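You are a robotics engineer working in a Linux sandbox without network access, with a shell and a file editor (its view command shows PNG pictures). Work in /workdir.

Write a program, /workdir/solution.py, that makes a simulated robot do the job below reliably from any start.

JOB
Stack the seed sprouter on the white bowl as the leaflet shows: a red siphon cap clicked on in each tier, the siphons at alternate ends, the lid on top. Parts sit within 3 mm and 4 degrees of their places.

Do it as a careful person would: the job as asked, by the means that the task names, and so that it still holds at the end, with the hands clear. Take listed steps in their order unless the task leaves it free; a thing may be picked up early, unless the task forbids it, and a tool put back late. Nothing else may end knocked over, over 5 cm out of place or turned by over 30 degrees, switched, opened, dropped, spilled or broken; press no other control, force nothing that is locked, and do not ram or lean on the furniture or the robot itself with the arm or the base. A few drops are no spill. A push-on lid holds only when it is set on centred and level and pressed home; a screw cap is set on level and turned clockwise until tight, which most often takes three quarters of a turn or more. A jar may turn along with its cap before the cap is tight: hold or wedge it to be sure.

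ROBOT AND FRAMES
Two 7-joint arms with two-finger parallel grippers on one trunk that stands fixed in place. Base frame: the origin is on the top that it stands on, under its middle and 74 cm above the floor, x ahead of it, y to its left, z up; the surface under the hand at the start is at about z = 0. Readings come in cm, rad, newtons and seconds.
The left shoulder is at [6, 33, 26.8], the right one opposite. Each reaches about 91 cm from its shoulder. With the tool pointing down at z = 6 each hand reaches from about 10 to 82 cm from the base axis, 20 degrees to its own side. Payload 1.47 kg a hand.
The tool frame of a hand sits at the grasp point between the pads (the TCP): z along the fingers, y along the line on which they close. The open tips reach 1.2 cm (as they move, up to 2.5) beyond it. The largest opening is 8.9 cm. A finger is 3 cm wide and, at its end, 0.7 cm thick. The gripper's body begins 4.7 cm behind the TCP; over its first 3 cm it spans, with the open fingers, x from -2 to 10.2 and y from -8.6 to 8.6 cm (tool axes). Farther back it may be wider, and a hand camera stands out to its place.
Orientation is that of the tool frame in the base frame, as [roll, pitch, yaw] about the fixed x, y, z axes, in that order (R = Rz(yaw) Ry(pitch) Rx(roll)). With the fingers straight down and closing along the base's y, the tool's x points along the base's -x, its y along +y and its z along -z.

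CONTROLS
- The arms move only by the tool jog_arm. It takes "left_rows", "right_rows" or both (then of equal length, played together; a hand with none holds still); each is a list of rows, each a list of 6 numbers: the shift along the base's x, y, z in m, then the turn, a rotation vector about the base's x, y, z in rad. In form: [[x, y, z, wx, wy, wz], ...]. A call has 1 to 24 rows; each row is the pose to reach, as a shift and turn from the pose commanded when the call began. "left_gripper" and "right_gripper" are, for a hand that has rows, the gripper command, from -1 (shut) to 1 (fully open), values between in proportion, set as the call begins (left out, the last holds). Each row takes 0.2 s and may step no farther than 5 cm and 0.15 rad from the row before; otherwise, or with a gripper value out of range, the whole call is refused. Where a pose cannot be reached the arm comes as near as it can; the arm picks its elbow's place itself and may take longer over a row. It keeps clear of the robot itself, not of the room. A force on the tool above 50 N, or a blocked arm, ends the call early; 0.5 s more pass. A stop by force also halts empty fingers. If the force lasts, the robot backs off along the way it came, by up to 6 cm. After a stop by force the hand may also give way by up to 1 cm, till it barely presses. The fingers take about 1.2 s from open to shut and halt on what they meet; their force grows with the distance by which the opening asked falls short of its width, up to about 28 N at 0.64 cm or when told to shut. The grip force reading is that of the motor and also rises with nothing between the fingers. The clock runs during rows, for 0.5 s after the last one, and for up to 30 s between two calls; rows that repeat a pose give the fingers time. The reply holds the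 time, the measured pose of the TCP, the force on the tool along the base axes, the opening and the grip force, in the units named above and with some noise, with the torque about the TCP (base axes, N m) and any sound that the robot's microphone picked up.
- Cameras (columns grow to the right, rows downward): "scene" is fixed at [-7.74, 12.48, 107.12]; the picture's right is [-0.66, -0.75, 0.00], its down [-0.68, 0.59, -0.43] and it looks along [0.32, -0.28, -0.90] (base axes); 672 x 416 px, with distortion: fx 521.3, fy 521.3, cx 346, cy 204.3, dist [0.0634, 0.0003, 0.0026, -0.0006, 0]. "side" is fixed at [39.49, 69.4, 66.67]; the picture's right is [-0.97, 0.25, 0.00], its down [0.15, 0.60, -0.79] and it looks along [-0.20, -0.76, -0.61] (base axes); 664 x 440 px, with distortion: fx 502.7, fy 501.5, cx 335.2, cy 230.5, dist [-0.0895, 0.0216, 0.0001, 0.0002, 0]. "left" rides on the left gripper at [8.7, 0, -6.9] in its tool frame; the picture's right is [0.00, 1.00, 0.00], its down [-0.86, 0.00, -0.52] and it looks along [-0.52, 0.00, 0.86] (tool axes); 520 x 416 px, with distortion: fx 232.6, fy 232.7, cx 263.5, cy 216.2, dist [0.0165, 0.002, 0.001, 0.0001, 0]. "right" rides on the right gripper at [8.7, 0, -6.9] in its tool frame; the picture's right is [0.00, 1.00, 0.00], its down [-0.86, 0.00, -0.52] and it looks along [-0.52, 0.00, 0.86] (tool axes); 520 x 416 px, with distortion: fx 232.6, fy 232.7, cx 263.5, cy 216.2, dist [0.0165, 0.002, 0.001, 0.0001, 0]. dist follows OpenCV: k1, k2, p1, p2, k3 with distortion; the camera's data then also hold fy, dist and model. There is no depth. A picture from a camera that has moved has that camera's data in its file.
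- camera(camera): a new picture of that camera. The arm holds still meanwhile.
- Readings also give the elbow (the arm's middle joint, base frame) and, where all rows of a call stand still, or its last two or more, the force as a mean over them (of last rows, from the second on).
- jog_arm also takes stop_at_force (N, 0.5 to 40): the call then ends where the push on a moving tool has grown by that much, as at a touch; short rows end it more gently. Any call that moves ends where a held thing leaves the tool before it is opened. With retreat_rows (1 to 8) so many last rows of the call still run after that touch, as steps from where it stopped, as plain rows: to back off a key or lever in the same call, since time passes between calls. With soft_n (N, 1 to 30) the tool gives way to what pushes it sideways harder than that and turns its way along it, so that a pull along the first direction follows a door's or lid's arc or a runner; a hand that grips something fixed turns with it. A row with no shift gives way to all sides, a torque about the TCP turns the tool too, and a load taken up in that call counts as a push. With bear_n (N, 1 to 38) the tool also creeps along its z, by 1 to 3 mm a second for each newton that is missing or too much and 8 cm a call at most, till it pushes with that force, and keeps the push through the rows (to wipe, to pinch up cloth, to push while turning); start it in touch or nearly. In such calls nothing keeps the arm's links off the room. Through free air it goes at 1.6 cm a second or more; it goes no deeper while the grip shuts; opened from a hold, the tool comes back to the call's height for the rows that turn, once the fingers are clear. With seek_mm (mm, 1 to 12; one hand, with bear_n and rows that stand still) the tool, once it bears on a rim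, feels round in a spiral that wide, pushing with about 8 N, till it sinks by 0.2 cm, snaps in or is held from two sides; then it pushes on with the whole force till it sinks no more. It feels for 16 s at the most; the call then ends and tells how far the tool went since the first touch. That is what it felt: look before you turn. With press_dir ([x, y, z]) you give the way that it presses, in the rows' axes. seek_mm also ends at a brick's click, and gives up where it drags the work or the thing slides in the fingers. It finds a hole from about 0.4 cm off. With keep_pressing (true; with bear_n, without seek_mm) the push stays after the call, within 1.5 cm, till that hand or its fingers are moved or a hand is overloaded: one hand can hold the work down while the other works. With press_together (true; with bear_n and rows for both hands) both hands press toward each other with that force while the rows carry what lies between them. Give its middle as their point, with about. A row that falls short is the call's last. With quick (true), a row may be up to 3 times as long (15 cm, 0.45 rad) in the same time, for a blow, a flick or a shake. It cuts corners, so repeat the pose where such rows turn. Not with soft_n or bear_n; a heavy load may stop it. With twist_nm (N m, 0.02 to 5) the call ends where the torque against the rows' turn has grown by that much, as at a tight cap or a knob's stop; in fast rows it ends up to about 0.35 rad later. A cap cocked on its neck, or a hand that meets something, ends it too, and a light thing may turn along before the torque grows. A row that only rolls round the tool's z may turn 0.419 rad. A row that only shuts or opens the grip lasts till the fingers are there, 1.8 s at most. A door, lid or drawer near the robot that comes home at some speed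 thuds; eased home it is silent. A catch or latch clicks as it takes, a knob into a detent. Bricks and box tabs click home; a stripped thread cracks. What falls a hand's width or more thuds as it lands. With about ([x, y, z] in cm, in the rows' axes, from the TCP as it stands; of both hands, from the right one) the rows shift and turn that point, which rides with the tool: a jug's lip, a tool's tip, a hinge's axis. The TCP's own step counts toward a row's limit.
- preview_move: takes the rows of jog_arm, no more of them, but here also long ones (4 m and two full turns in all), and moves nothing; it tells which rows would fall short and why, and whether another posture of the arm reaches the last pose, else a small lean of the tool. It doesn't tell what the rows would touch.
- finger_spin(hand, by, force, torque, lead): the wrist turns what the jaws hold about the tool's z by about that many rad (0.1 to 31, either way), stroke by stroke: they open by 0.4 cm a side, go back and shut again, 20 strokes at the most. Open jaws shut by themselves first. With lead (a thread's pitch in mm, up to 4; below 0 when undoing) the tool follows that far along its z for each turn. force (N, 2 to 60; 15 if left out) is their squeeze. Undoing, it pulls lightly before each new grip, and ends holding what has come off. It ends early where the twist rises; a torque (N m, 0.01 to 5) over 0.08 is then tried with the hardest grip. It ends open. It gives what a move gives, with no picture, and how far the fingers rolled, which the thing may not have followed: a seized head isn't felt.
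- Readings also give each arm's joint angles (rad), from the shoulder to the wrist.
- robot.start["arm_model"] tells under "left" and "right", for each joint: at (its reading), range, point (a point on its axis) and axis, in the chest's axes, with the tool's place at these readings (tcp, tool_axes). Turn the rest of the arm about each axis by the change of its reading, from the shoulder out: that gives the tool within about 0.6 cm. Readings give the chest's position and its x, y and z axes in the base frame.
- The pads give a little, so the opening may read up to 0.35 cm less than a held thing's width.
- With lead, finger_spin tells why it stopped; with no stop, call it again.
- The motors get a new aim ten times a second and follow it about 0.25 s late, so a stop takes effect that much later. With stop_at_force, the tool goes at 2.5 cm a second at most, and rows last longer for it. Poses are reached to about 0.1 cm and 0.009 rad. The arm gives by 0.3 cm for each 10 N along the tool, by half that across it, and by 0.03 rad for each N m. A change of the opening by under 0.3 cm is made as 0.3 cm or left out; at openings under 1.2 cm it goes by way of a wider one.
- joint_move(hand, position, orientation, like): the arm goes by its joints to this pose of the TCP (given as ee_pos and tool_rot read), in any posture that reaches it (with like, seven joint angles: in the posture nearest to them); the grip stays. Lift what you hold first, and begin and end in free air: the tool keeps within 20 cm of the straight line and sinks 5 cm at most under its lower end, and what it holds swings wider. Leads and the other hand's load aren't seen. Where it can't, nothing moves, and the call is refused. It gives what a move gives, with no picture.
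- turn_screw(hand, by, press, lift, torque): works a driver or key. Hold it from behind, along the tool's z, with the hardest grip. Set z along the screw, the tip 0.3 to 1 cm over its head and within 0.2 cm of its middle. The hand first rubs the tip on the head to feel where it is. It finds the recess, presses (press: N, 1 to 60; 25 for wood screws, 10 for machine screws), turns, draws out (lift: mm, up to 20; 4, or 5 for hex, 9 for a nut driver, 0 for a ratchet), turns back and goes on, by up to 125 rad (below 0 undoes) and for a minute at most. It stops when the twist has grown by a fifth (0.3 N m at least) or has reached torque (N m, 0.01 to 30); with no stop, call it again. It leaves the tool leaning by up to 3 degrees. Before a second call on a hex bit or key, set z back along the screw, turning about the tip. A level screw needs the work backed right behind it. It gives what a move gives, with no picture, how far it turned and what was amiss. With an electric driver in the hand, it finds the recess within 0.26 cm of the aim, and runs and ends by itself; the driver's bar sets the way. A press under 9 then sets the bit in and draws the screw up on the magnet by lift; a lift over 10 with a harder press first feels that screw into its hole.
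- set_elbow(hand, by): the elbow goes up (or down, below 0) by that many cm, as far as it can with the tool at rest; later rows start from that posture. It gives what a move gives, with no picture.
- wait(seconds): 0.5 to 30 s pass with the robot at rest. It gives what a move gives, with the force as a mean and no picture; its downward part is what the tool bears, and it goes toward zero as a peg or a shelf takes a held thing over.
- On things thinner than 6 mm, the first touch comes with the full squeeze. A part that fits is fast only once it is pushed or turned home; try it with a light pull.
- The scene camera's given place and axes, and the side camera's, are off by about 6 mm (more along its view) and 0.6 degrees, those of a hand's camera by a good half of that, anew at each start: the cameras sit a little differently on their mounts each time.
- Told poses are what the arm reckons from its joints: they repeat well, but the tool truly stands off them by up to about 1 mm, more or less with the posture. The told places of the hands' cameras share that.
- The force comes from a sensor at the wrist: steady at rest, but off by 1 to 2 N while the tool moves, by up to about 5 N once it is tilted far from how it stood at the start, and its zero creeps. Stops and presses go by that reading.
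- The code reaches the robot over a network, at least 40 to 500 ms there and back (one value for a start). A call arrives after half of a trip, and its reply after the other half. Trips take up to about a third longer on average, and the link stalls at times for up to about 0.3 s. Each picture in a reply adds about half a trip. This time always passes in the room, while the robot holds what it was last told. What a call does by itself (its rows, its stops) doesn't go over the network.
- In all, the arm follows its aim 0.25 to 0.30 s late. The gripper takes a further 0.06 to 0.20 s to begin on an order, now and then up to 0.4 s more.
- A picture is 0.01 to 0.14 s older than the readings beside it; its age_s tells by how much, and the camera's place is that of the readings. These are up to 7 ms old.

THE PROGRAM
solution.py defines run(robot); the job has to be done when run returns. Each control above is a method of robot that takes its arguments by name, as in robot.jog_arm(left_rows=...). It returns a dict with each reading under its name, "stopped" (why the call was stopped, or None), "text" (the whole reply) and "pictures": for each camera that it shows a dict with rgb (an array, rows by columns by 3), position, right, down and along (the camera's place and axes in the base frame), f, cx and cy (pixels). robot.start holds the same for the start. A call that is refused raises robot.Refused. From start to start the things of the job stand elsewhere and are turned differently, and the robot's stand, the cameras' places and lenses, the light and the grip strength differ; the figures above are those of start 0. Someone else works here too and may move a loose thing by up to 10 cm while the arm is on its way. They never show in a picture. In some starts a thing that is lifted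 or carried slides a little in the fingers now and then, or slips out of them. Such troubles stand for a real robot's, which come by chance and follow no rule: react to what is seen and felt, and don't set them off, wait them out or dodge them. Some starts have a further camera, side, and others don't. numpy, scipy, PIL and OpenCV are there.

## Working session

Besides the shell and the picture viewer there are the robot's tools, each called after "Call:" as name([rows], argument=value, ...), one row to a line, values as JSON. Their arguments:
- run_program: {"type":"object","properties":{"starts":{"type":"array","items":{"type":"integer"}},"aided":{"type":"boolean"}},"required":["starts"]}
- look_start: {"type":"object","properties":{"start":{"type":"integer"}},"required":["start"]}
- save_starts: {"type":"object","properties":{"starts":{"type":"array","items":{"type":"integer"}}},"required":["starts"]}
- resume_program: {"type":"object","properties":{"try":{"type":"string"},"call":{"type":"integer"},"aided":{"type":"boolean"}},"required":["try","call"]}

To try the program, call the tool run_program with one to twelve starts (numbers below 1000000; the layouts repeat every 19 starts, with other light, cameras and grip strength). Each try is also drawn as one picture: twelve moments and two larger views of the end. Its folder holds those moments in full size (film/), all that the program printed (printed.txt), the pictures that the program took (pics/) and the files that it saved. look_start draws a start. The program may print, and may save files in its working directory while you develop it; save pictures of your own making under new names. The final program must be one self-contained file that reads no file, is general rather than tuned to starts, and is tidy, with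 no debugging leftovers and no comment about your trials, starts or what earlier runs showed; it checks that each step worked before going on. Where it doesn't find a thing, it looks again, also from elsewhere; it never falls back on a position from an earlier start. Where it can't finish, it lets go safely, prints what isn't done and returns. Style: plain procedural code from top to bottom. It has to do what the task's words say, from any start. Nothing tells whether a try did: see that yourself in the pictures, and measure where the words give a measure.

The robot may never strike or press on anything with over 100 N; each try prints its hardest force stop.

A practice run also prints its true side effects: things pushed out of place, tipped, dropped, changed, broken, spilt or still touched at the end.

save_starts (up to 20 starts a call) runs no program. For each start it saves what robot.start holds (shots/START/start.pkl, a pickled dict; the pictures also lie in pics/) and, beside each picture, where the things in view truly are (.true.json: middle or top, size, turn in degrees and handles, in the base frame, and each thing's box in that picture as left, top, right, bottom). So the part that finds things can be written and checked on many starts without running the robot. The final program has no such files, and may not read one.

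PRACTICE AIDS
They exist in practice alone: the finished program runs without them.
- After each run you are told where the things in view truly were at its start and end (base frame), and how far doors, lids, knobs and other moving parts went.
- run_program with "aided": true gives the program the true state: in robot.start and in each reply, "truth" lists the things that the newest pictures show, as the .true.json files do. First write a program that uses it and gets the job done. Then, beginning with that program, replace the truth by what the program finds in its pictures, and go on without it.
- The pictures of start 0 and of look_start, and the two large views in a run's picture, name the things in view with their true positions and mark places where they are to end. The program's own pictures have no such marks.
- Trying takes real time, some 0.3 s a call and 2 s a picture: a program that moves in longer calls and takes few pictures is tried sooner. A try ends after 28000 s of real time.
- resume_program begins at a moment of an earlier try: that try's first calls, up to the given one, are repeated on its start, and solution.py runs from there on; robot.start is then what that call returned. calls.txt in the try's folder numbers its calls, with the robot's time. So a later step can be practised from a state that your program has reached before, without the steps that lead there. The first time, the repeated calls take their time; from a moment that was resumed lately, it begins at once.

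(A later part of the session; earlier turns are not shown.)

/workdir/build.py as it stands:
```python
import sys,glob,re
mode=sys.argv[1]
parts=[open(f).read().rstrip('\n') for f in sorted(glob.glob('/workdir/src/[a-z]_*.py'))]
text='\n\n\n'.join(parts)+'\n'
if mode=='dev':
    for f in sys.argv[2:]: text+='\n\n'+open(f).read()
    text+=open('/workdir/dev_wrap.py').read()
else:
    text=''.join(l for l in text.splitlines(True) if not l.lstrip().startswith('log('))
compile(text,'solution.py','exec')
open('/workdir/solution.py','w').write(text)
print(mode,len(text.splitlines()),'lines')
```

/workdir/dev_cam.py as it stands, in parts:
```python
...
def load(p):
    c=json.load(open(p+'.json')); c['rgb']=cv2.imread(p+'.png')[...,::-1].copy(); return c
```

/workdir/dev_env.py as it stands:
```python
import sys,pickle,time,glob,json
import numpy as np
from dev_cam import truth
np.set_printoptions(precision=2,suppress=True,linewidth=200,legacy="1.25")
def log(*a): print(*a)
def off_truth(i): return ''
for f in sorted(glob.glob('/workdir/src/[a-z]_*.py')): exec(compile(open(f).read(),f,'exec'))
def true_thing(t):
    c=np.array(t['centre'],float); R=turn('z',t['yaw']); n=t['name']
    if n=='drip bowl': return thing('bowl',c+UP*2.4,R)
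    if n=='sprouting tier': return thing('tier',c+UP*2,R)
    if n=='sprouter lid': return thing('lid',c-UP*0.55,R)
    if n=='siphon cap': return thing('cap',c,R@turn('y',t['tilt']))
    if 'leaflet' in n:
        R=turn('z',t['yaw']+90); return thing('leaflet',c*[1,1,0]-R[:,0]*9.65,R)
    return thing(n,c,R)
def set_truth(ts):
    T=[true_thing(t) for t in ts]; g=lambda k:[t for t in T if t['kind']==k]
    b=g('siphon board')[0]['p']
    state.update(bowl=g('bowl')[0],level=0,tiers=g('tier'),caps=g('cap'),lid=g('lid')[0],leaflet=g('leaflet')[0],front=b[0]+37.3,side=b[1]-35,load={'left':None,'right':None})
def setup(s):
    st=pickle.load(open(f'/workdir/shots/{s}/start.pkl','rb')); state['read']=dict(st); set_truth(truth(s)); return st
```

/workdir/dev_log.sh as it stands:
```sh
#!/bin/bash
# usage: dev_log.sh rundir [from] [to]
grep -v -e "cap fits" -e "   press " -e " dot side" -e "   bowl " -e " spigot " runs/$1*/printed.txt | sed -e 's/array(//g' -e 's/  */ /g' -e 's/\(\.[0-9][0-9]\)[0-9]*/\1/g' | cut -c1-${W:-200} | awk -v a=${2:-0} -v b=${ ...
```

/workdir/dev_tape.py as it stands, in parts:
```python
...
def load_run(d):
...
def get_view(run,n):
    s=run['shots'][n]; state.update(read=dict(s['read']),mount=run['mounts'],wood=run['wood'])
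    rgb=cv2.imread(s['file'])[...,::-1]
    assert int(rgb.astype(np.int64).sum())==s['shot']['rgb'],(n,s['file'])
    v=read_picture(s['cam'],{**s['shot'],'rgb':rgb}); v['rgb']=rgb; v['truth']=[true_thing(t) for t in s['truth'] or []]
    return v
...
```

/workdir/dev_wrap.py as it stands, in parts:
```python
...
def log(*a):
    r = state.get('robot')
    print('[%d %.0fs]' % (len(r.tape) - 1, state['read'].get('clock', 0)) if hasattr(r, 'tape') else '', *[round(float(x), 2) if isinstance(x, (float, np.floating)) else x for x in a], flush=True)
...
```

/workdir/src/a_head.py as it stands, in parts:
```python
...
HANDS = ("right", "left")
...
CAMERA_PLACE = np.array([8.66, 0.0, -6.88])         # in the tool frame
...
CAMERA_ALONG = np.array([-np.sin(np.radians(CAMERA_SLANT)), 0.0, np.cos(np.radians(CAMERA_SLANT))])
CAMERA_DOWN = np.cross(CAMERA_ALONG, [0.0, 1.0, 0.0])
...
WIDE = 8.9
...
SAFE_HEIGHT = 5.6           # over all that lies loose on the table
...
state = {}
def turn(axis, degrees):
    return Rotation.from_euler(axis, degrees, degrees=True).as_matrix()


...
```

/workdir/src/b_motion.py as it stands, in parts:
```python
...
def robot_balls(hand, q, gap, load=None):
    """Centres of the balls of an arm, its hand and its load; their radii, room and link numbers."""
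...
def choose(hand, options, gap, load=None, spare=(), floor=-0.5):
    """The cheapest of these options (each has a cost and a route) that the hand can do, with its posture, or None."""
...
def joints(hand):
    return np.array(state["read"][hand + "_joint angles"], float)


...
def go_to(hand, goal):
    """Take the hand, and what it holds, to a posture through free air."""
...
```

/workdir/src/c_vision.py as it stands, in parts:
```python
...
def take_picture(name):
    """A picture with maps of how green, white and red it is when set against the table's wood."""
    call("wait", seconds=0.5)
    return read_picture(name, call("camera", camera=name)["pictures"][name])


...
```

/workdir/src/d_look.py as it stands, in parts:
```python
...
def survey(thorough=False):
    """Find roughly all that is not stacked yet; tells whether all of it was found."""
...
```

```bash
cd /workdir && ls shots/38/pics; python - <<'E'
import json,glob
for f in sorted(glob.glob('/workdir/shots/38/pics/*.true.json'))[:4]:
    print(f)
    d=json.load(open(f))
    for t in (d if isinstance(d,list) else d.get('things',d)): print('  ',{k:v for k,v in t.items() if k not in('box',)})
E
```

```text
000_left.json
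000_left.png
000_left.true.json
000_right.json
000_right.png
000_right.true.json
000_scene.json
000_scene.png
000_scene.true.json
000_side.json
000_side.png
000_side.true.json
/workdir/shots/38/pics/000_left.true.json
   {'name': 'drip bowl', 'centre': [23.4, -9.1, 2.4], 'size': [15.0, 10.0, 4.8], 'yaw': -172.0, 'tilt': 0, 'foot_top_z': [0.0, 4.8]}
   {'name': 'sprouting tier', 'centre': [25.7, 9.5, 2.9], 'size': [15.0, 10.0, 4.0], 'yaw': -138.0, 'tilt': 0, 'foot_top_z': [0.9, 4.9]}
   {'name': 'sprouting tier', 'centre': [34.6, 24.0, 2.9], 'size': [15.0, 10.0, 4.0], 'yaw': -13.0, 'tilt': 0, 'foot_top_z': [0.9, 4.9]}
   {'name': 'sprouting tier', 'centre': [29.9, -27.8, 2.9], 'size': [15.0, 10.0, 4.0], 'yaw': 0.0, 'tilt': 0, 'foot_top_z': [0.9, 4.9]}
   {'name': 'sprouter lid', 'centre': [36.8, -45.2, 2.4], 'size': [15.0, 10.0, 2.9], 'yaw': -164.0, 'tilt': 0, 'foot_top_z': [0.9, 3.8]}
   {'name': 'siphon cap', 'centre': [17.7, -28.4, 2.0], 'size': [1.7, 1.7, 2.2], 'yaw': -90.0, 'tilt': 0, 'foot_top_z': [0.9, 3.1]}
   {'name': 'siphon cap', 'centre': [19.0, -32.3, 1.8], 'size': [1.7, 1.7, 2.2], 'yaw': 22.0, 'tilt': 90, 'foot_top_z': [0.9, 2.6]}
   {'name': 'siphon cap', 'centre': [16.7, -36.2, 1.8], 'size': [1.7, 1.7, 2.2], 'yaw': 101.0, 'tilt': 90, 'foot_top_z': [0.9, 2.6]}
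   {'name': 'sprouter leaflet', 'centre': [51.9, -10.1, 13.3], 'size': [42.0, 19.3, 26.5], 'yaw': -93.0, 'tilt': 0, 'foot_top_z': [0.0, 26.5]}
   {'name': 'siphon board', 'centre': [26.9, -34.4, 0.5], 'size': [25.0, 24.0, 0.9], 'yaw': -90.0, 'tilt': 0, 'foot_top_z': [0.0, 0.9]}
   {'name': 'tray board', 'centre': [27.7, 14.5, 0.5], 'size': [25.0, 18.0, 0.9], 'yaw': -102.0, 'tilt': 0, 'foot_top_z': [0.0, 0.9]}
/workdir/shots/38/pics/000_right.true.json
   {'name': 'drip bowl', 'centre': [23.4, -9.1, 2.4], 'size': [15.0, 10.0, 4.8], 'yaw': -172.0, 'tilt': 0, 'foot_top_z': [0.0, 4.8]}
   {'name': 'sprouting tier', 'centre': [25.7, 9.5, 2.9], 'size': [15.0, 10.0, 4.0], 'yaw': -138.0, 'tilt': 0, 'foot_top_z': [0.9, 4.9]}
   {'name': 'sprouting tier', 'centre': [34.6, 24.0, 2.9], 'size': [15.0, 10.0, 4.0], 'yaw': -13.0, 'tilt': 0, 'foot_top_z': [0.9, 4.9]}
   {'name': 'sprouting tier', 'centre': [29.9, -27.8, 2.9], 'size': [15.0, 10.0, 4.0], 'yaw': 0.0, 'tilt': 0, 'foot_top_z': [0.9, 4.9]}
   {'name': 'sprouter lid', 'centre': [36.8, -45.2, 2.4], 'size': [15.0, 10.0, 2.9], 'yaw': -164.0, 'tilt': 0, 'foot_top_z': [0.9, 3.8]}
   {'name': 'siphon cap', 'centre': [17.7, -28.4, 2.0], 'size': [1.7, 1.7, 2.2], 'yaw': -90.0, 'tilt': 0, 'foot_top_z': [0.9, 3.1]}
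   {'name': 'siphon cap', 'centre': [19.0, -32.3, 1.8], 'size': [1.7, 1.7, 2.2], 'yaw': 22.0, 'tilt': 90, 'foot_top_z': [0.9, 2.6]}
   {'name': 'siphon cap', 'centre': [16.7, -36.2, 1.8], 'size': [1.7, 1.7, 2.2], 'yaw': 101.0, 'tilt': 90, 'foot_top_z': [0.9, 2.6]}
   {'name': 'sprouter leaflet', 'centre': [51.9, -10.1, 13.3], 'size': [42.0, 19.3, 26.5], 'yaw': -93.0, 'tilt': 0, 'foot_top_z': [0.0, 26.5]}
   {'name': 'siphon board', 'centre': [26.9, -34.4, 0.5], 'size': [25.0, 24.0, 0.9], 'yaw': -90.0, 'tilt': 0, 'foot_top_z': [0.0, 0.9]}
   {'name': 'tray board', 'centre': [27.7, 14.5, 0.5], 'size': [25.0, 18.0, 0.9], 'yaw': -102.0, 'tilt': 0, 'foot_top_z': [0.0, 0.9]}
/workdir/shots/38/pics/000_scene.true.json
   {'name': 'drip bowl', 'centre': [23.4, -9.1, 2.4], 'size': [15.0, 10.0, 4.8], 'yaw': -172.0, 'tilt': 0, 'foot_top_z': [0.0, 4.8]}
   {'name': 'sprouting tier', 'centre': [25.7, 9.5, 2.9], 'size': [15.0, 10.0, 4.0], 'yaw': -138.0, 'tilt': 0, 'foot_top_z': [0.9, 4.9]}
   {'name': 'sprouting tier', 'centre': [34.6, 24.0, 2.9], 'size': [15.0, 10.0, 4.0], 'yaw': -13.0, 'tilt': 0, 'foot_top_z': [0.9, 4.9]}
   {'name': 'sprouting tier', 'centre': [29.9, -27.8, 2.9], 'size': [15.0, 10.0, 4.0], 'yaw': 0.0, 'tilt': 0, 'foot_top_z': [0.9, 4.9]}
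   {'name': 'sprouter lid', 'centre': [36.8, -45.2, 2.4], 'size': [15.0, 10.0, 2.9], 'yaw': -164.0, 'tilt': 0, 'foot_top_z': [0.9, 3.8]}
   {'name': 'siphon cap', 'centre': [17.7, -28.4, 2.0], 'size': [1.7, 1.7, 2.2], 'yaw': -90.0, 'tilt': 0, 'foot_top_z': [0.9, 3.1]}
   {'name': 'siphon cap', 'centre': [19.0, -32.3, 1.8], 'size': [1.7, 1.7, 2.2], 'yaw': 22.0, 'tilt': 90, 'foot_top_z': [0.9, 2.6]}
   {'name': 'siphon cap', 'centre': [16.7, -36.2, 1.8], 'size': [1.7, 1.7, 2.2], 'yaw': 101.0, 'tilt': 90, 'foot_top_z': [0.9, 2.6]}
   {'name': 'sprouter leaflet', 'centre': [51.9, -10.1, 13.3], 'size': [42.0, 19.3, 26.5], 'yaw': -93.0, 'tilt': 0, 'foot_top_z': [0.0, 26.5]}
   {'name': 'siphon board', 'centre': [26.9, -34.4, 0.5], 'size': [25.0, 24.0, 0.9], 'yaw': -90.0, 'tilt': 0, 'foot_top_z': [0.0, 0.9]}
   {'name': 'tray board', 'centre': [27.7, 14.5, 0.5], 'size': [25.0, 18.0, 0.9], 'yaw': -102.0, 'tilt': 0, 'foot_top_z': [0.0, 0.9]}
/workdir/shots/38/pics/000_side.true.json
   {'name': 'drip bowl', 'centre': [23.4, -9.1, 2.4], 'size': [15.0, 10.0, 4.8], 'yaw': -172.0, 'tilt': 0, 'foot_top_z': [0.0, 4.8]}
   {'name': 'sprouting tier', 'centre': [25.7, 9.5, 2.9], 'size': [15.0, 10.0, 4.0], 'yaw': -138.0, 'tilt': 0, 'foot_top_z': [0.9, 4.9]}
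   {'name': 'sprouting tier', 'centre': [34.6, 24.0, 2.9], 'size': [15.0, 10.0, 4.0], 'yaw': -13.0, 'tilt': 0, 'foot_top_z': [0.9, 4.9]}
   {'name': 'sprouting tier', 'centre': [29.9, -27.8, 2.9], 'size': [15.0, 10.0, 4.0], 'yaw': 0.0, 'tilt': 0, 'foot_top_z': [0.9, 4.9]}
   {'name': 'sprouter lid', 'centre': [36.8, -45.2, 2.4], 'size': [15.0, 10.0, 2.9], 'yaw': -164.0, 'tilt': 0, 'foot_top_z': [0.9, 3.8]}
   {'name': 'siphon cap', 'centre': [17.7, -28.4, 2.0], 'size': [1.7, 1.7, 2.2], 'yaw': -90.0, 'tilt': 0, 'foot_top_z': [0.9, 3.1]}
   {'name': 'siphon cap', 'centre': [19.0, -32.3, 1.8], 'size': [1.7, 1.7, 2.2], 'yaw': 22.0, 'tilt': 90, 'foot_top_z': [0.9, 2.6]}
   {'name': 'siphon cap', 'centre': [16.7, -36.2, 1.8], 'size': [1.7, 1.7, 2.2], 'yaw': 101.0, 'tilt': 90, 'foot_top_z': [0.9, 2.6]}
   {'name': 'sprouter leaflet', 'centre': [51.9, -10.1, 13.3], 'size': [42.0, 19.3, 26.5], 'yaw': -93.0, 'tilt': 0, 'foot_top_z': [0.0, 26.5]}
   {'name': 'siphon board', 'centre': [26.9, -34.4, 0.5], 'size': [25.0, 24.0, 0.9], 'yaw': -90.0, 'tilt': 0, 'foot_top_z': [0.0, 0.9]}
   {'name': 'tray board', 'centre': [27.7, 14.5, 0.5], 'size': [25.0, 18.0, 0.9], 'yaw': -102.0, 'tilt': 0, 'foot_top_z': [0.0, 0.9]}
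```

View /workdir/runs/017_start38/film.png

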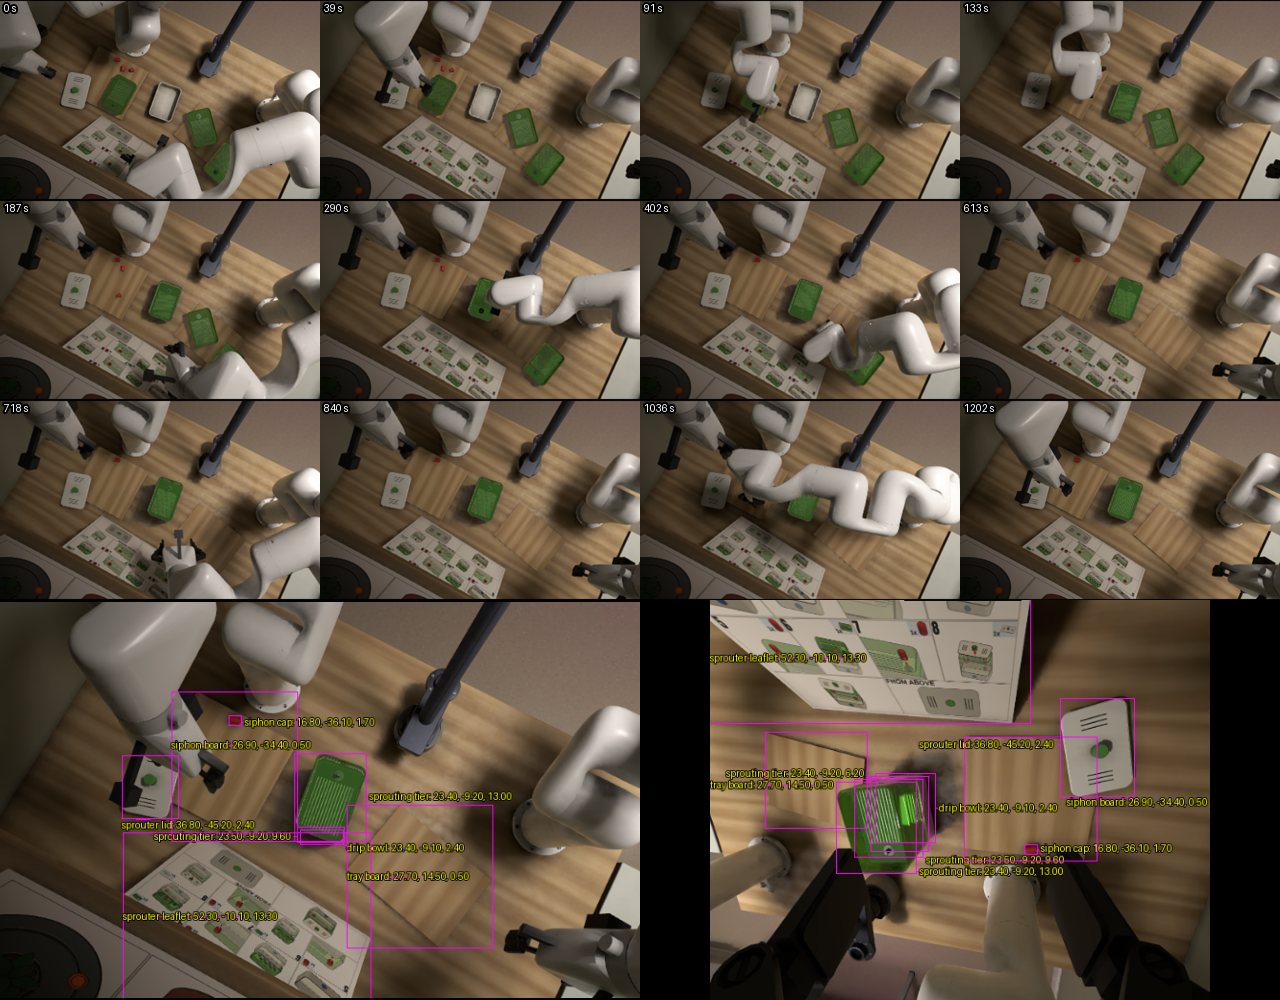

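```bash
cd /workdir && python - <<'E'
import cv2,numpy as np
a=[cv2.imread(f'shots/38/pics/000_{c}.png') for c in ('scene','side')]
h=max(i.shape[0] for i in a)
im=np.hstack([np.pad(i,((0,h-i.shape[0]),(0,0),(0,0))) for i in a])
im=np.clip(255*(im/255.)**0.6,0,255).astype(np.uint8)
cv2.imwrite('/tmp/a.png',cv2.resize(im,None,fx=1.3,fy=1.3))
E
cat shots/38/pics/000_side.json | head -40; sed -n 115,120p runs/017_start38/calls.txt; python - <<'E'
import pickle
t=pickle.load(open('/workdir/runs/017_start38/tape.pkl','rb'))
print(t[117][2]['text'])
print(t[116][2]['text'])
E
```

```text
{"position": [-14.5, 33.73, 95.79], "right": [-0.8172, -0.5763, 0.0], "down": [-0.4463, 0.6329, -0.6326], "along": [0.3646, -0.517, -0.7745], "f": 522.3, "cx": 335.2, "cy": 230.5, "fy": 521.1, "dist": [-0.0895, 0.0216, 0.0001, 0.0002, 0], "model": "radial", "age_s": 0.032}115 167.3 s joint_move
116 168.9 s joint_move
117 171.5 s joint_move
118 174.2 s joint_move
119 175.3 s wait
120 175.4 s camera
clock: 171.5
left_ee_pos: [41.07, 19.95, 48.45]
left_tool_rot: [3.098, -0.098, 0.044]
left_contact_force: [0.0, -0.8, 0.2]
left_ft_torque: [0.12, 0.0, 0.0]
left_finger_gap: 8.88
left_grasp_force: 0.1
left_joint angles: [0.351, -0.314, 0.003, 1.637, 0.003, 1.712, 0.396]
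left_elbow: [2.19, 34.39, 56.31]
right_ee_pos: [26.81, -33.11, 54.16]
right_tool_rot: [-3.138, -0.138, -0.002]
right_contact_force: [0.4, 0.1, 0.1]
right_ft_torque: [-0.02, 0.07, -0.01]
right_finger_gap: 8.88
right_grasp_force: 0.0
right_joint angles: [-0.016, -0.7, 0.002, 1.702, 0.007, 2.0, -0.01]
right_elbow: [-8.78, -32.8, 52.61]
the left wrist leant on something, up to 218 N
chest position: [0.0, -0.01, 26.8]
chest axes: [[1.0, 0.0, 0.0], [0.0, 1.0, 0.0], [0.0, 0.0, 1.0]]
hardest press of base, trunk or arm so far: 128 N
stops so far: 1
stopped (left hand): the arm was blocked (hand on something outside); the commanded pose is now the measured one
clock: 168.9
left_ee_pos: [26.77, 33.01, 54.18]
left_tool_rot: [3.141, -0.14, -0.002]
left_contact_force: [-0.1, 0.0, 0.1]
left_ft_torque: [0.0, -0.01, -0.01]
left_finger_gap: 8.88
left_grasp_force: 0.0
left_joint angles: [-0.014, -0.698, 0.005, 1.7, 0.005, 2.002, -0.009]
left_elbow: [-8.8, 32.8, 52.62]
right_ee_pos: [26.75, -33.08, 54.29]
right_tool_rot: [-3.134, -0.147, -0.002]
right_contact_force: [0.0, -0.3, 0.3]
right_ft_torque: [0.05, 0.02, 0.0]
right_finger_gap: 8.88
right_grasp_force: 0.0
right_joint angles: [-0.016, -0.703, 0.0, 1.702, 0.01, 1.997, -0.009]
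right_elbow: [-8.91, -32.8, 52.61]
chest position: [0.0, -0.01, 26.8]
chest axes: [[1.0, 0.0, 0.0], [0.0, 1.0, 0.0], [0.0, 0.0, 1.0]]
```

View /tmp/a.png

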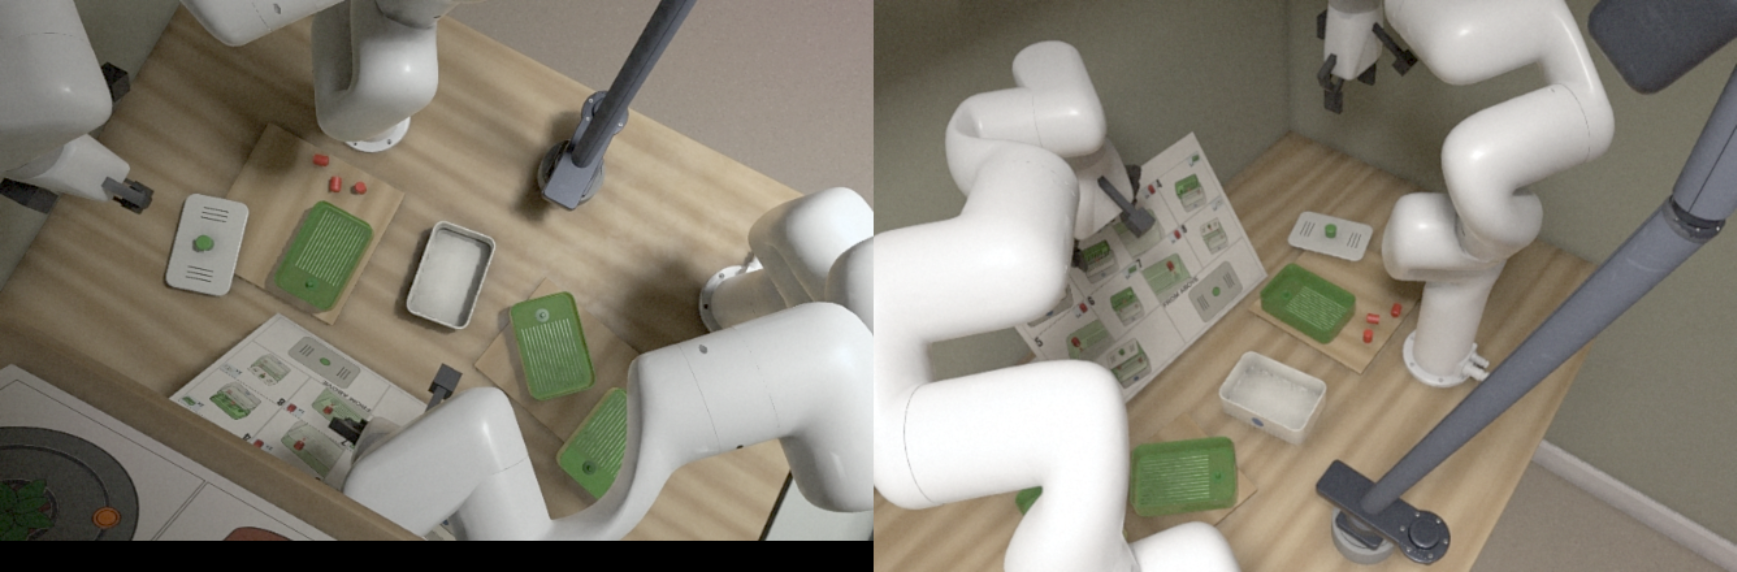

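```bash
cd /workdir && python - <<'E'
import cv2,numpy as np,os
def tile(s,c):
    f=f'shots/{s}/pics/000_{c}.png'
    im=cv2.imread(f) if os.path.exists(f) else np.zeros((416,672,3),np.uint8)
    im=cv2.resize(im,(384,240),interpolation=cv2.INTER_AREA)
    g=np.log(0.5)/np.log(max(im.mean(),5)/255)
    im=np.clip(255*(im/255.)**g,0,255).astype(np.uint8)
    cv2.putText(im,str(s),(4,20),0,0.7,(0,255,255),2)
    return im
for name,rng in (('a',range(0,20)),('b',range(19,39))):
    T=[tile(s,'scene') for s in rng]
    cv2.imwrite(f'/tmp/{name}.png',np.vstack([np.hstack(T[i:i+5]) for i in range(0,20,5)]))
E
grep -h -e "leant" -e "hardest" -r runs/*/printed.txt | head; python - <<'E'
import pickle,glob,re
for f in sorted(glob.glob('/workdir/runs/*/tape.pkl')):
    t=pickle.load(open(f,'rb'))
    for n,(name,kw,r) in enumerate(t):
        if isinstance(r,dict):
            for l in r.get('text','').split('\n'):
                if 'leant' in l or 'blocked' in l: print(f.split('/')[-2],n,name,l[:130])
E
```

```text
016_start5 36 jog_arm the right forearm leant on something, up to 75 N
016_start5 36 jog_arm stopped in row 10 (right hand): the arm was blocked (forearm on something outside); the commanded pose is now the measured one
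016_start5 37 jog_arm the right forearm leant on something, up to 44 N
016_start5 37 jog_arm stopped in row 2 (right hand): the arm was blocked (forearm on something outside); the commanded pose is now the measured one
016_start5 38 joint_move the right forearm leant on something, up to 48 N
016_start5 38 joint_move stopped (right hand): the arm was blocked; the commanded pose is now the measured one
016_start5 39 joint_move the right forearm leant on something, up to 15 N
016_start5 45 jog_arm the right forearm leant on something, up to 86 N
016_start5 45 jog_arm stopped in row 10 (right hand): the arm was blocked (forearm on something outside); the commanded pose is now the measured one
016_start5 46 jog_arm the right forearm leant on something, up to 41 N
016_start5 46 jog_arm stopped in row 2 (right hand): the arm was blocked (forearm on something outside); the commanded pose is now the measured one
017_start10 306 joint_move the right upper arm leant on something, up to 51 N
017_start10 306 joint_move stopped (right hand): the arm was blocked (upper arm on something outside); the commanded pose is now the measured one
017_start38 117 joint_move the left wrist leant on something, up to 218 N
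017_start38 117 joint_move stopped (left hand): the arm was blocked (hand on something outside); the commanded pose is now the measured one
```

View /tmp/a.png

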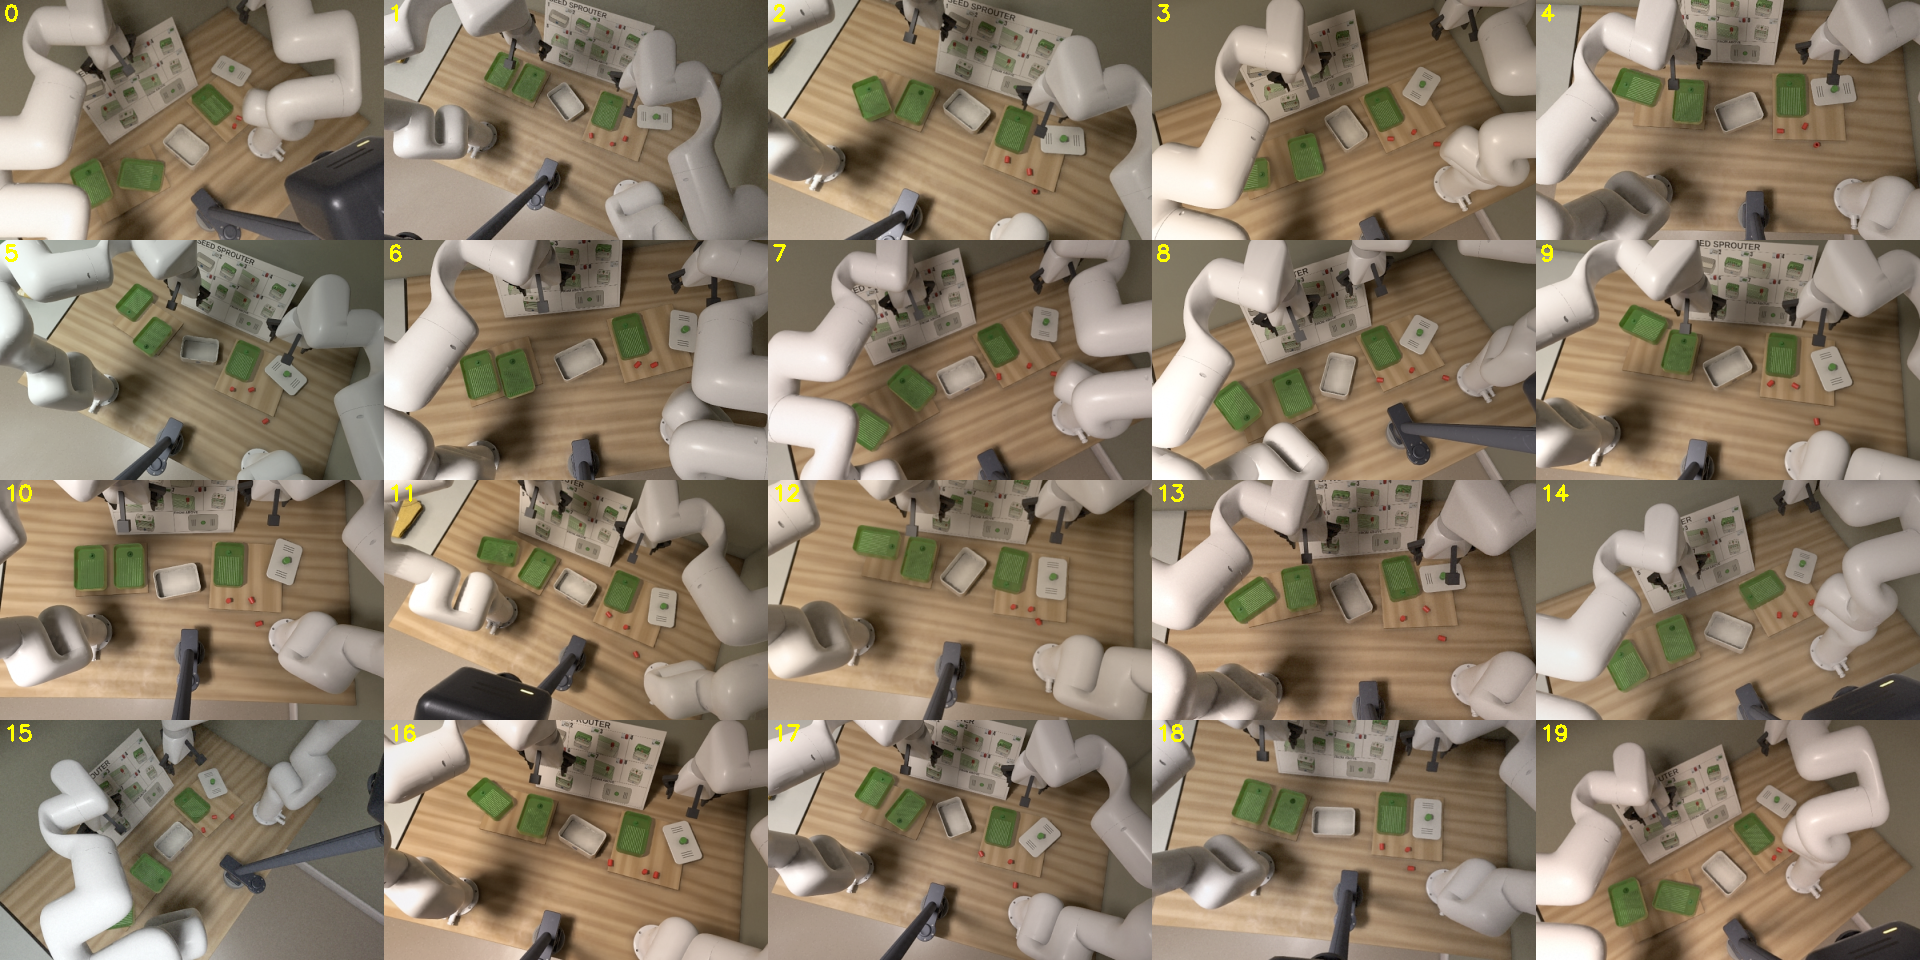

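View /tmp/b.png

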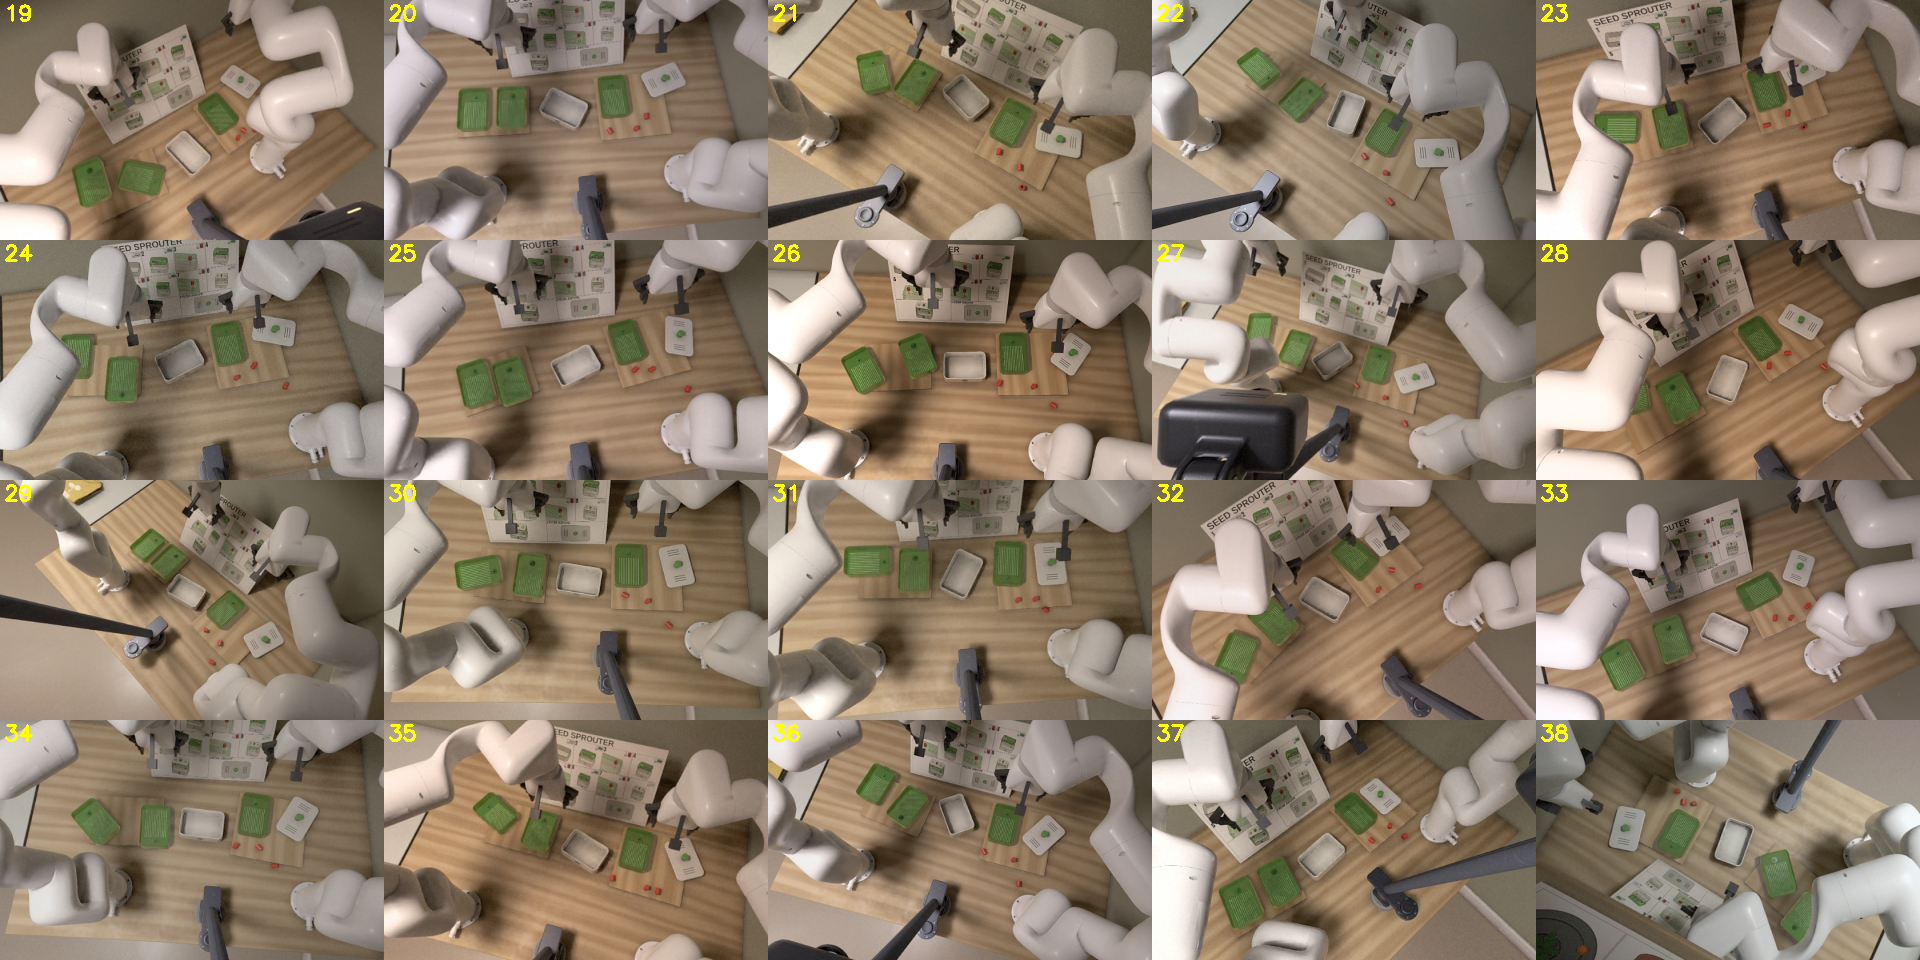

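```bash
cd /workdir && cat shots/38/pics/000_scene.json; echo; W=250 ./dev_log.sh 017_start10 0 12; W=250 ./dev_log.sh 017_start38 0 12; ls ex*.py; cat > ex_up.py <<'E'
_job = run
def run(robot):
    state.update(robot=robot, read=dict(robot.start), wood={}, mount={hand: np.zeros(6) for hand in HANDS},
                 load={hand: None for hand in HANDS}, bowl=None, leaflet=None, lid=None, tiers=[], caps=[],
                 level=0, clicked=0, capped=False, dot=0.0, heard="", astray=None, taken=None, places=[], failed=[],
                 unreached={hand: [] for hand in HANDS})
    centres, radii = robot_balls("right", joints("right"), WIDE)[:2]
    state.update(front=62.0, side=min(-47.0, (centres[0, :, 1] - radii).min() - 0.5))
    survey()
    state["front"] -= 18
    for hand, place, yaw, pitch in (("left", (20, 10, 30), 0, 30), ("left", (24, -2, 45), -50, 20), ("left", (22, 30, 45), 0, 15), ("left", (22, 30, 40), 50, 15), ("left", (18, 0, 28), -90, 25)):
        options = []
        for dy in (0, 10, -10, 20, -20):
          for d in ((0,0,0),(5,0,0),(0,5,0),(0,-5,0),(0,0,5),(0,0,-5),(-5,0,0)):
            for roll in (0, 90, 180, 270):
                along = turn("z", yaw + dy) @ turn("y", -pitch) @ np.array([1.0, 0, 0])
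                right = turn("z", yaw + dy) @ np.array([0, -1.0, 0])
                C = np.c_[right, np.cross(along, right), along] @ turn("z", roll)
                R = C @ np.c_[[0, 1, 0], CAMERA_DOWN, CAMERA_ALONG].T
                options.append({"cost": abs(dy) / 20 + np.abs(d).sum() / 10 + 0.3 * (roll != 0), "route": [(np.array(place) + d - R @ CAMERA_PLACE, R)]})
        plan = choose(hand, options, WIDE, floor=SAFE_HEIGHT + 4)
        log("plan", plan and plan["posture"])
        if plan and go_to(hand, plan["posture"]):
            take_picture(hand)
E
python build.py dev ex_up.py
```

```text
{"position": [34.3, -4.43, 113.07], "right": [-0.4709, 0.8822, 0.0], "down": [0.8756, 0.4673, -0.1224], "along": [-0.108, -0.0576, -0.9925], "f": 550.9, "cx": 346.0, "cy": 204.3, "fy": 550.9, "dist": [0.0634, 0.0003, 0.0026, -0.0006, 0], "model": "radial", "age_s": 0.029}
[0 0s] STEP get_ready 0 level 0
[8 12s] leaflet 0.92 [42. 7. 0.] 3.0
[8 12s] survey ('lid', [ 32.4, -31.9, 1.8]), 0.97) ('tier', [28.8, 21.7, 4.9]), 0.92) ('tier', [ 29.6, -11.5, 4.9]), 0.68) ('tier', [27.6, 34.9, 4.9]), 0.65) ('tier', [ 32.8, -31.1, 4.9]), 0.51) ('tier', [24.4, 4.1, 4.9]), 0.44) caps [[ 17.93, -12.63
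Not done: the cap of tier 2, tier 3, the cap of tier 3, the lid.
cpu 54.0
[0 0s] STEP get_ready 0 level 0
[6 9s] leaflet 0.86 [42.5 -9.5 0. ] -2.0
[6 9s] survey ('lid', [ 37.6, -44.9, 1.8]), 0.96) ('tier', [34. , 23.5, 4.9]), 0.93) ('tier', [ 30. , -27.3, 4.9]), 0.9) ('tier', [26. , 9.5, 4.9]), 0.8) ('tier', [ 37.6, -44.5, 4.9]), 0.66) ('tier', [ 6. , -32.5, 4.9]), 0.43) caps [[ 19.23, -31.97, 
Not done: the cap of tier 3, the lid.
cpu 60.9
ex1.py
ex2.py
ex3.py
ex4.py
ex5.py
ex6.py
ex7.py
ex8.py
ex9.py
dev 1918 lines
```

Call:
run_program(starts=[38,10], aided=true)

```text
start 38: the program ran to its end; ended at 41 s after 34 calls; force stops 0; side effects: none; picture: runs/018_start38/film.png
truly, at the start (base frame, cm): drip bowl middle [23.4, -9.1, 2.4], turned -172.0 degrees; sprouting tier middle [25.7, 9.5, 2.9], turned -138.0 degrees; sprouting tier middle [34.6, 24.0, 2.9], turned -13.0 degrees; sprouting tier middle [29.9, -27.8, 2.9], turned 0.0 degrees; sprouter lid middle [36.8, -45.2, 2.4], turned -164.0 degrees; siphon cap middle [17.7, -28.4, 2.0], turned -90.0 degrees; siphon cap middle [19.0, -32.3, 1.8], turned 22.0 degrees; siphon cap middle [16.7, -36.2, 1.8], turned 101.0 degrees; sprouter leaflet middle [51.9, -10.1, 13.3], turned -93.0 degrees; siphon board middle [26.9, -34.4, 0.5], turned -90.0 degrees; tray board middle [27.7, 14.5, 0.5], turned -102.0 degrees
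truly, at the end (base frame, cm): drip bowl middle [23.4, -9.1, 2.4], turned -172.0 degrees; sprouting tier middle [25.7, 9.5, 2.9], turned -138.0 degrees; sprouting tier middle [34.6, 24.0, 2.9], turned -13.0 degrees; sprouting tier middle [29.9, -27.8, 2.9], turned 0.0 degrees; sprouter lid middle [36.8, -45.2, 2.4], turned -164.0 degrees; siphon cap middle [17.7, -28.4, 2.0], turned -90.0 degrees; siphon cap middle [19.0, -32.3, 1.8], turned 22.0 degrees; siphon cap middle [16.7, -36.2, 1.8], turned 101.0 degrees; tray board middle [27.7, 14.5, 0.5], turned -102.0 degrees; siphon board middle [26.9, -34.4, 0.5], turned -90.0 degrees; sprouter leaflet middle [51.9, -10.1, 13.3], turned -93.0 degrees
[6 9s] leaflet 0.86 [42.5 -9.5  0. ] -2.0
[6 9s] survey ('lid', array([ 37.6, -44.9,   1.8]), 0.96) ('tier', array([34. , 23.5,  4.9]), 0.93) ('tier', array([ 30. , -27.3,   4.9]), 0.9) ('tier', array([26. ,  9.5,  4.9]), 0.8) ('tier', array([ 37.6, -44.5,   4.9]), 0.66) ('tier', array([  6. , -32.5,   4.9]), 0.43) caps [array([ 19.23, -31.97,   1.5 ]), array([ 17.74, -28.01,   1.5 ]), array([ 16.83, -36.06,   1.5 ])] bowl [23.6 -8.5  4.8] -63.5 66.0
[6 9s] plan [ 1.52  0.23  0.06  2.32 -1.32  2.28 -1.92]
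[8 12s] REFUSED left [ 0.74 -0.36  0.04  2.37 -0.56  1.85 -0.97] [ 1.52  0.23  0.06  2.32 -1.32  2.28 -1.92]
[10 13s] REFUSED left [ 1.13 -0.05  0.07  2.34 -0.96  2.08 -1.46] [ 1.52  0.23  0.06  2.32 -1.32  2.28 -1.92]
[14 17s] plan [ 1.35 -0.65 -0.27  2.35 -1.54  0.29 -1.72]
[18 22s] plan [ 1.43 -0.97  0.03  2.87 -1.64  2.04 -2.75]
[19 22s] REFUSED left [ 1.29 -0.64 -0.23  2.35 -1.5   0.26 -1.74] [ 1.43 -0.97  0.03  2.87 -1.64  2.04 -2.75]
[21 24s] REFUSED left [ 1.3  -0.81 -0.07  2.62 -1.56  1.1  -2.24] [ 1.43 -0.97  0.03  2.87 -1.64  2.04 -2.75]
[25 27s] plan [ 1.16 -0.35 -0.19  2.55 -1.25  2.4  -2.29]
[28 30s] plan [ 1.04  0.06 -0.56  2.58  1.68  1.97  1.88]
cpu 1.2

start 10: the program ran to its end; ended at 44 s after 36 calls; force stops 0; side effects: none; picture: runs/018_start10/film.png
truly, at the start (base frame, cm): drip bowl middle [23.8, 5.0, 2.4], turned 103.0 degrees; sprouting tier middle [28.6, 21.7, 2.9], turned 4.0 degrees; sprouting tier middle [27.6, 34.8, 2.9], turned 4.0 degrees; sprouting tier middle [29.9, -12.6, 2.9], turned -2.0 degrees; sprouter lid middle [32.1, -32.5, 2.3], turned 163.0 degrees; siphon cap middle [17.7, -12.8, 2.0], turned -92.0 degrees; siphon cap middle [18.1, -20.7, 1.8], turned -111.0 degrees; siphon cap middle [10.3, -23.3, 0.9], turned -70.0 degrees; sprouter leaflet middle [51.4, 7.0, 13.3], turned -87.0 degrees; siphon board middle [26.7, -19.1, 0.5], turned -92.0 degrees; tray board middle [28.1, 28.2, 0.5], turned -86.0 degrees
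truly, at the end (base frame, cm): drip bowl middle [23.8, 5.0, 2.4], turned 103.0 degrees; sprouting tier middle [28.6, 21.7, 2.9], turned 4.0 degrees; sprouting tier middle [27.6, 34.8, 2.9], turned 4.0 degrees; sprouting tier middle [29.9, -12.6, 2.9], turned -2.0 degrees; sprouter lid middle [32.1, -32.5, 2.3], turned 163.0 degrees; siphon cap middle [17.7, -12.8, 2.0], turned -92.0 degrees; siphon cap middle [18.1, -20.7, 1.8], turned -111.0 degrees; siphon cap middle [10.3, -23.3, 0.9], turned -70.0 degrees; siphon board middle [26.7, -19.1, 0.5], turned -92.0 degrees; sprouter leaflet middle [51.4, 7.0, 13.3], turned -87.0 degrees
[8 11s] leaflet 0.92 [42.  7.  0.] 3.0
[8 11s] survey ('lid', array([ 32.4, -31.9,   1.8]), 0.97) ('tier', array([28.8, 21.7,  4.9]), 0.92) ('tier', array([ 30. , -11.5,   4.9]), 0.69) ('tier', array([27.6, 34.9,  4.9]), 0.65) ('tier', array([ 32.8, -31.1,   4.9]), 0.49) ('tier', array([24.4,  4.1,  4.9]), 0.45) caps [array([ 17.96, -12.6 ,   1.5 ]), array([ 18.12, -20.5 ,   1.5 ]), array([ 10.9 , -23.26,   1.5 ])] bowl [24.   5.7  4.8] -52.5 65.0
[8 11s] plan [ 1.52  0.23  0.06  2.32 -1.32  2.28 -1.92]
[10 14s] REFUSED left [ 0.73 -0.36  0.05  2.37 -0.56  1.85 -0.96] [ 1.52  0.23  0.06  2.32 -1.32  2.28 -1.92]
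[12 16s] REFUSED left [ 1.13 -0.05  0.07  2.33 -0.96  2.08 -1.47] [ 1.52  0.23  0.06  2.32 -1.32  2.28 -1.92]
[16 19s] plan [ 1.35 -0.65 -0.27  2.35 -1.54  0.29 -1.72]
[20 24s] plan [ 1.43 -0.97  0.03  2.87 -1.64  2.04 -2.75]
[21 24s] REFUSED left [ 1.3  -0.64 -0.23  2.35 -1.51  0.26 -1.73] [ 1.43 -0.97  0.03  2.87 -1.64  2.04 -2.75]
[23 26s] REFUSED left [ 1.31 -0.81 -0.07  2.61 -1.55  1.11 -2.24] [ 1.43 -0.97  0.03  2.87 -1.64  2.04 -2.75]
[27 30s] plan [ 1.16 -0.35 -0.19  2.55 -1.25  2.4  -2.29]
[30 33s] plan [ 1.04  0.06 -0.56  2.58  1.68  1.97  1.88]
cpu 1.2
```

```bash
cd /workdir && python - <<'E'
from dev_tape import *
rows=[]
for r in ('018_start38','018_start10'):
    run=load_run(r); T=[]
    for n in sorted(run['shots'])[2:]:
        v=get_view(run,n); im=v['rgb'][...,::-1].copy()
        g=np.log(0.5)/np.log(max(im.mean(),5)/255); im=np.clip(255*(im/255.)**g,0,255).astype(np.uint8)
        cv2.putText(im,str(n),(4,20),0,0.7,(0,255,255),2); T.append(im); print(r,n,v['told']['p'],v['told']['R'][:,2],v['told']['R'][:,1])
    T+=[0*T[0]]
    cv2.imwrite(f'/tmp/{r}.png',np.vstack([np.hstack(T[:3]),np.hstack(T[3:6])]))
E
```

```text
018_start38 14 [20.    9.92 29.96] [0.87 0.01 0.5 ] [ 0.   -1.    0.01]
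018_start38 18 [24.05 -1.96 45.  ] [ 0.6  -0.72  0.34] [-0.22  0.26  0.94]
018_start38 25 [22.01 29.95 44.95] [0.97 0.   0.26] [-0. -1.  0.]
018_start38 28 [22.   30.03 40.02] [0.62 0.74 0.26] [ 0.76 -0.65  0.  ]
018_start38 34 [17.98  5.03 28.02] [-0.   -0.91  0.42] [ 1. -0. -0.]
018_start10 16 [19.99  9.95 30.02] [0.87 0.01 0.5 ] [ 0. -1.  0.]
018_start10 20 [23.99 -2.01 45.03] [ 0.6  -0.72  0.34] [-0.22  0.26  0.94]
018_start10 27 [21.99 30.09 45.01] [ 0.97 -0.    0.26] [-0. -1.  0.]
018_start10 30 [22.04 29.94 40.06] [0.62 0.74 0.26] [ 0.77 -0.64  0.  ]
018_start10 36 [18.    4.99 27.97] [-0.   -0.9   0.43] [1. 0. 0.]
```

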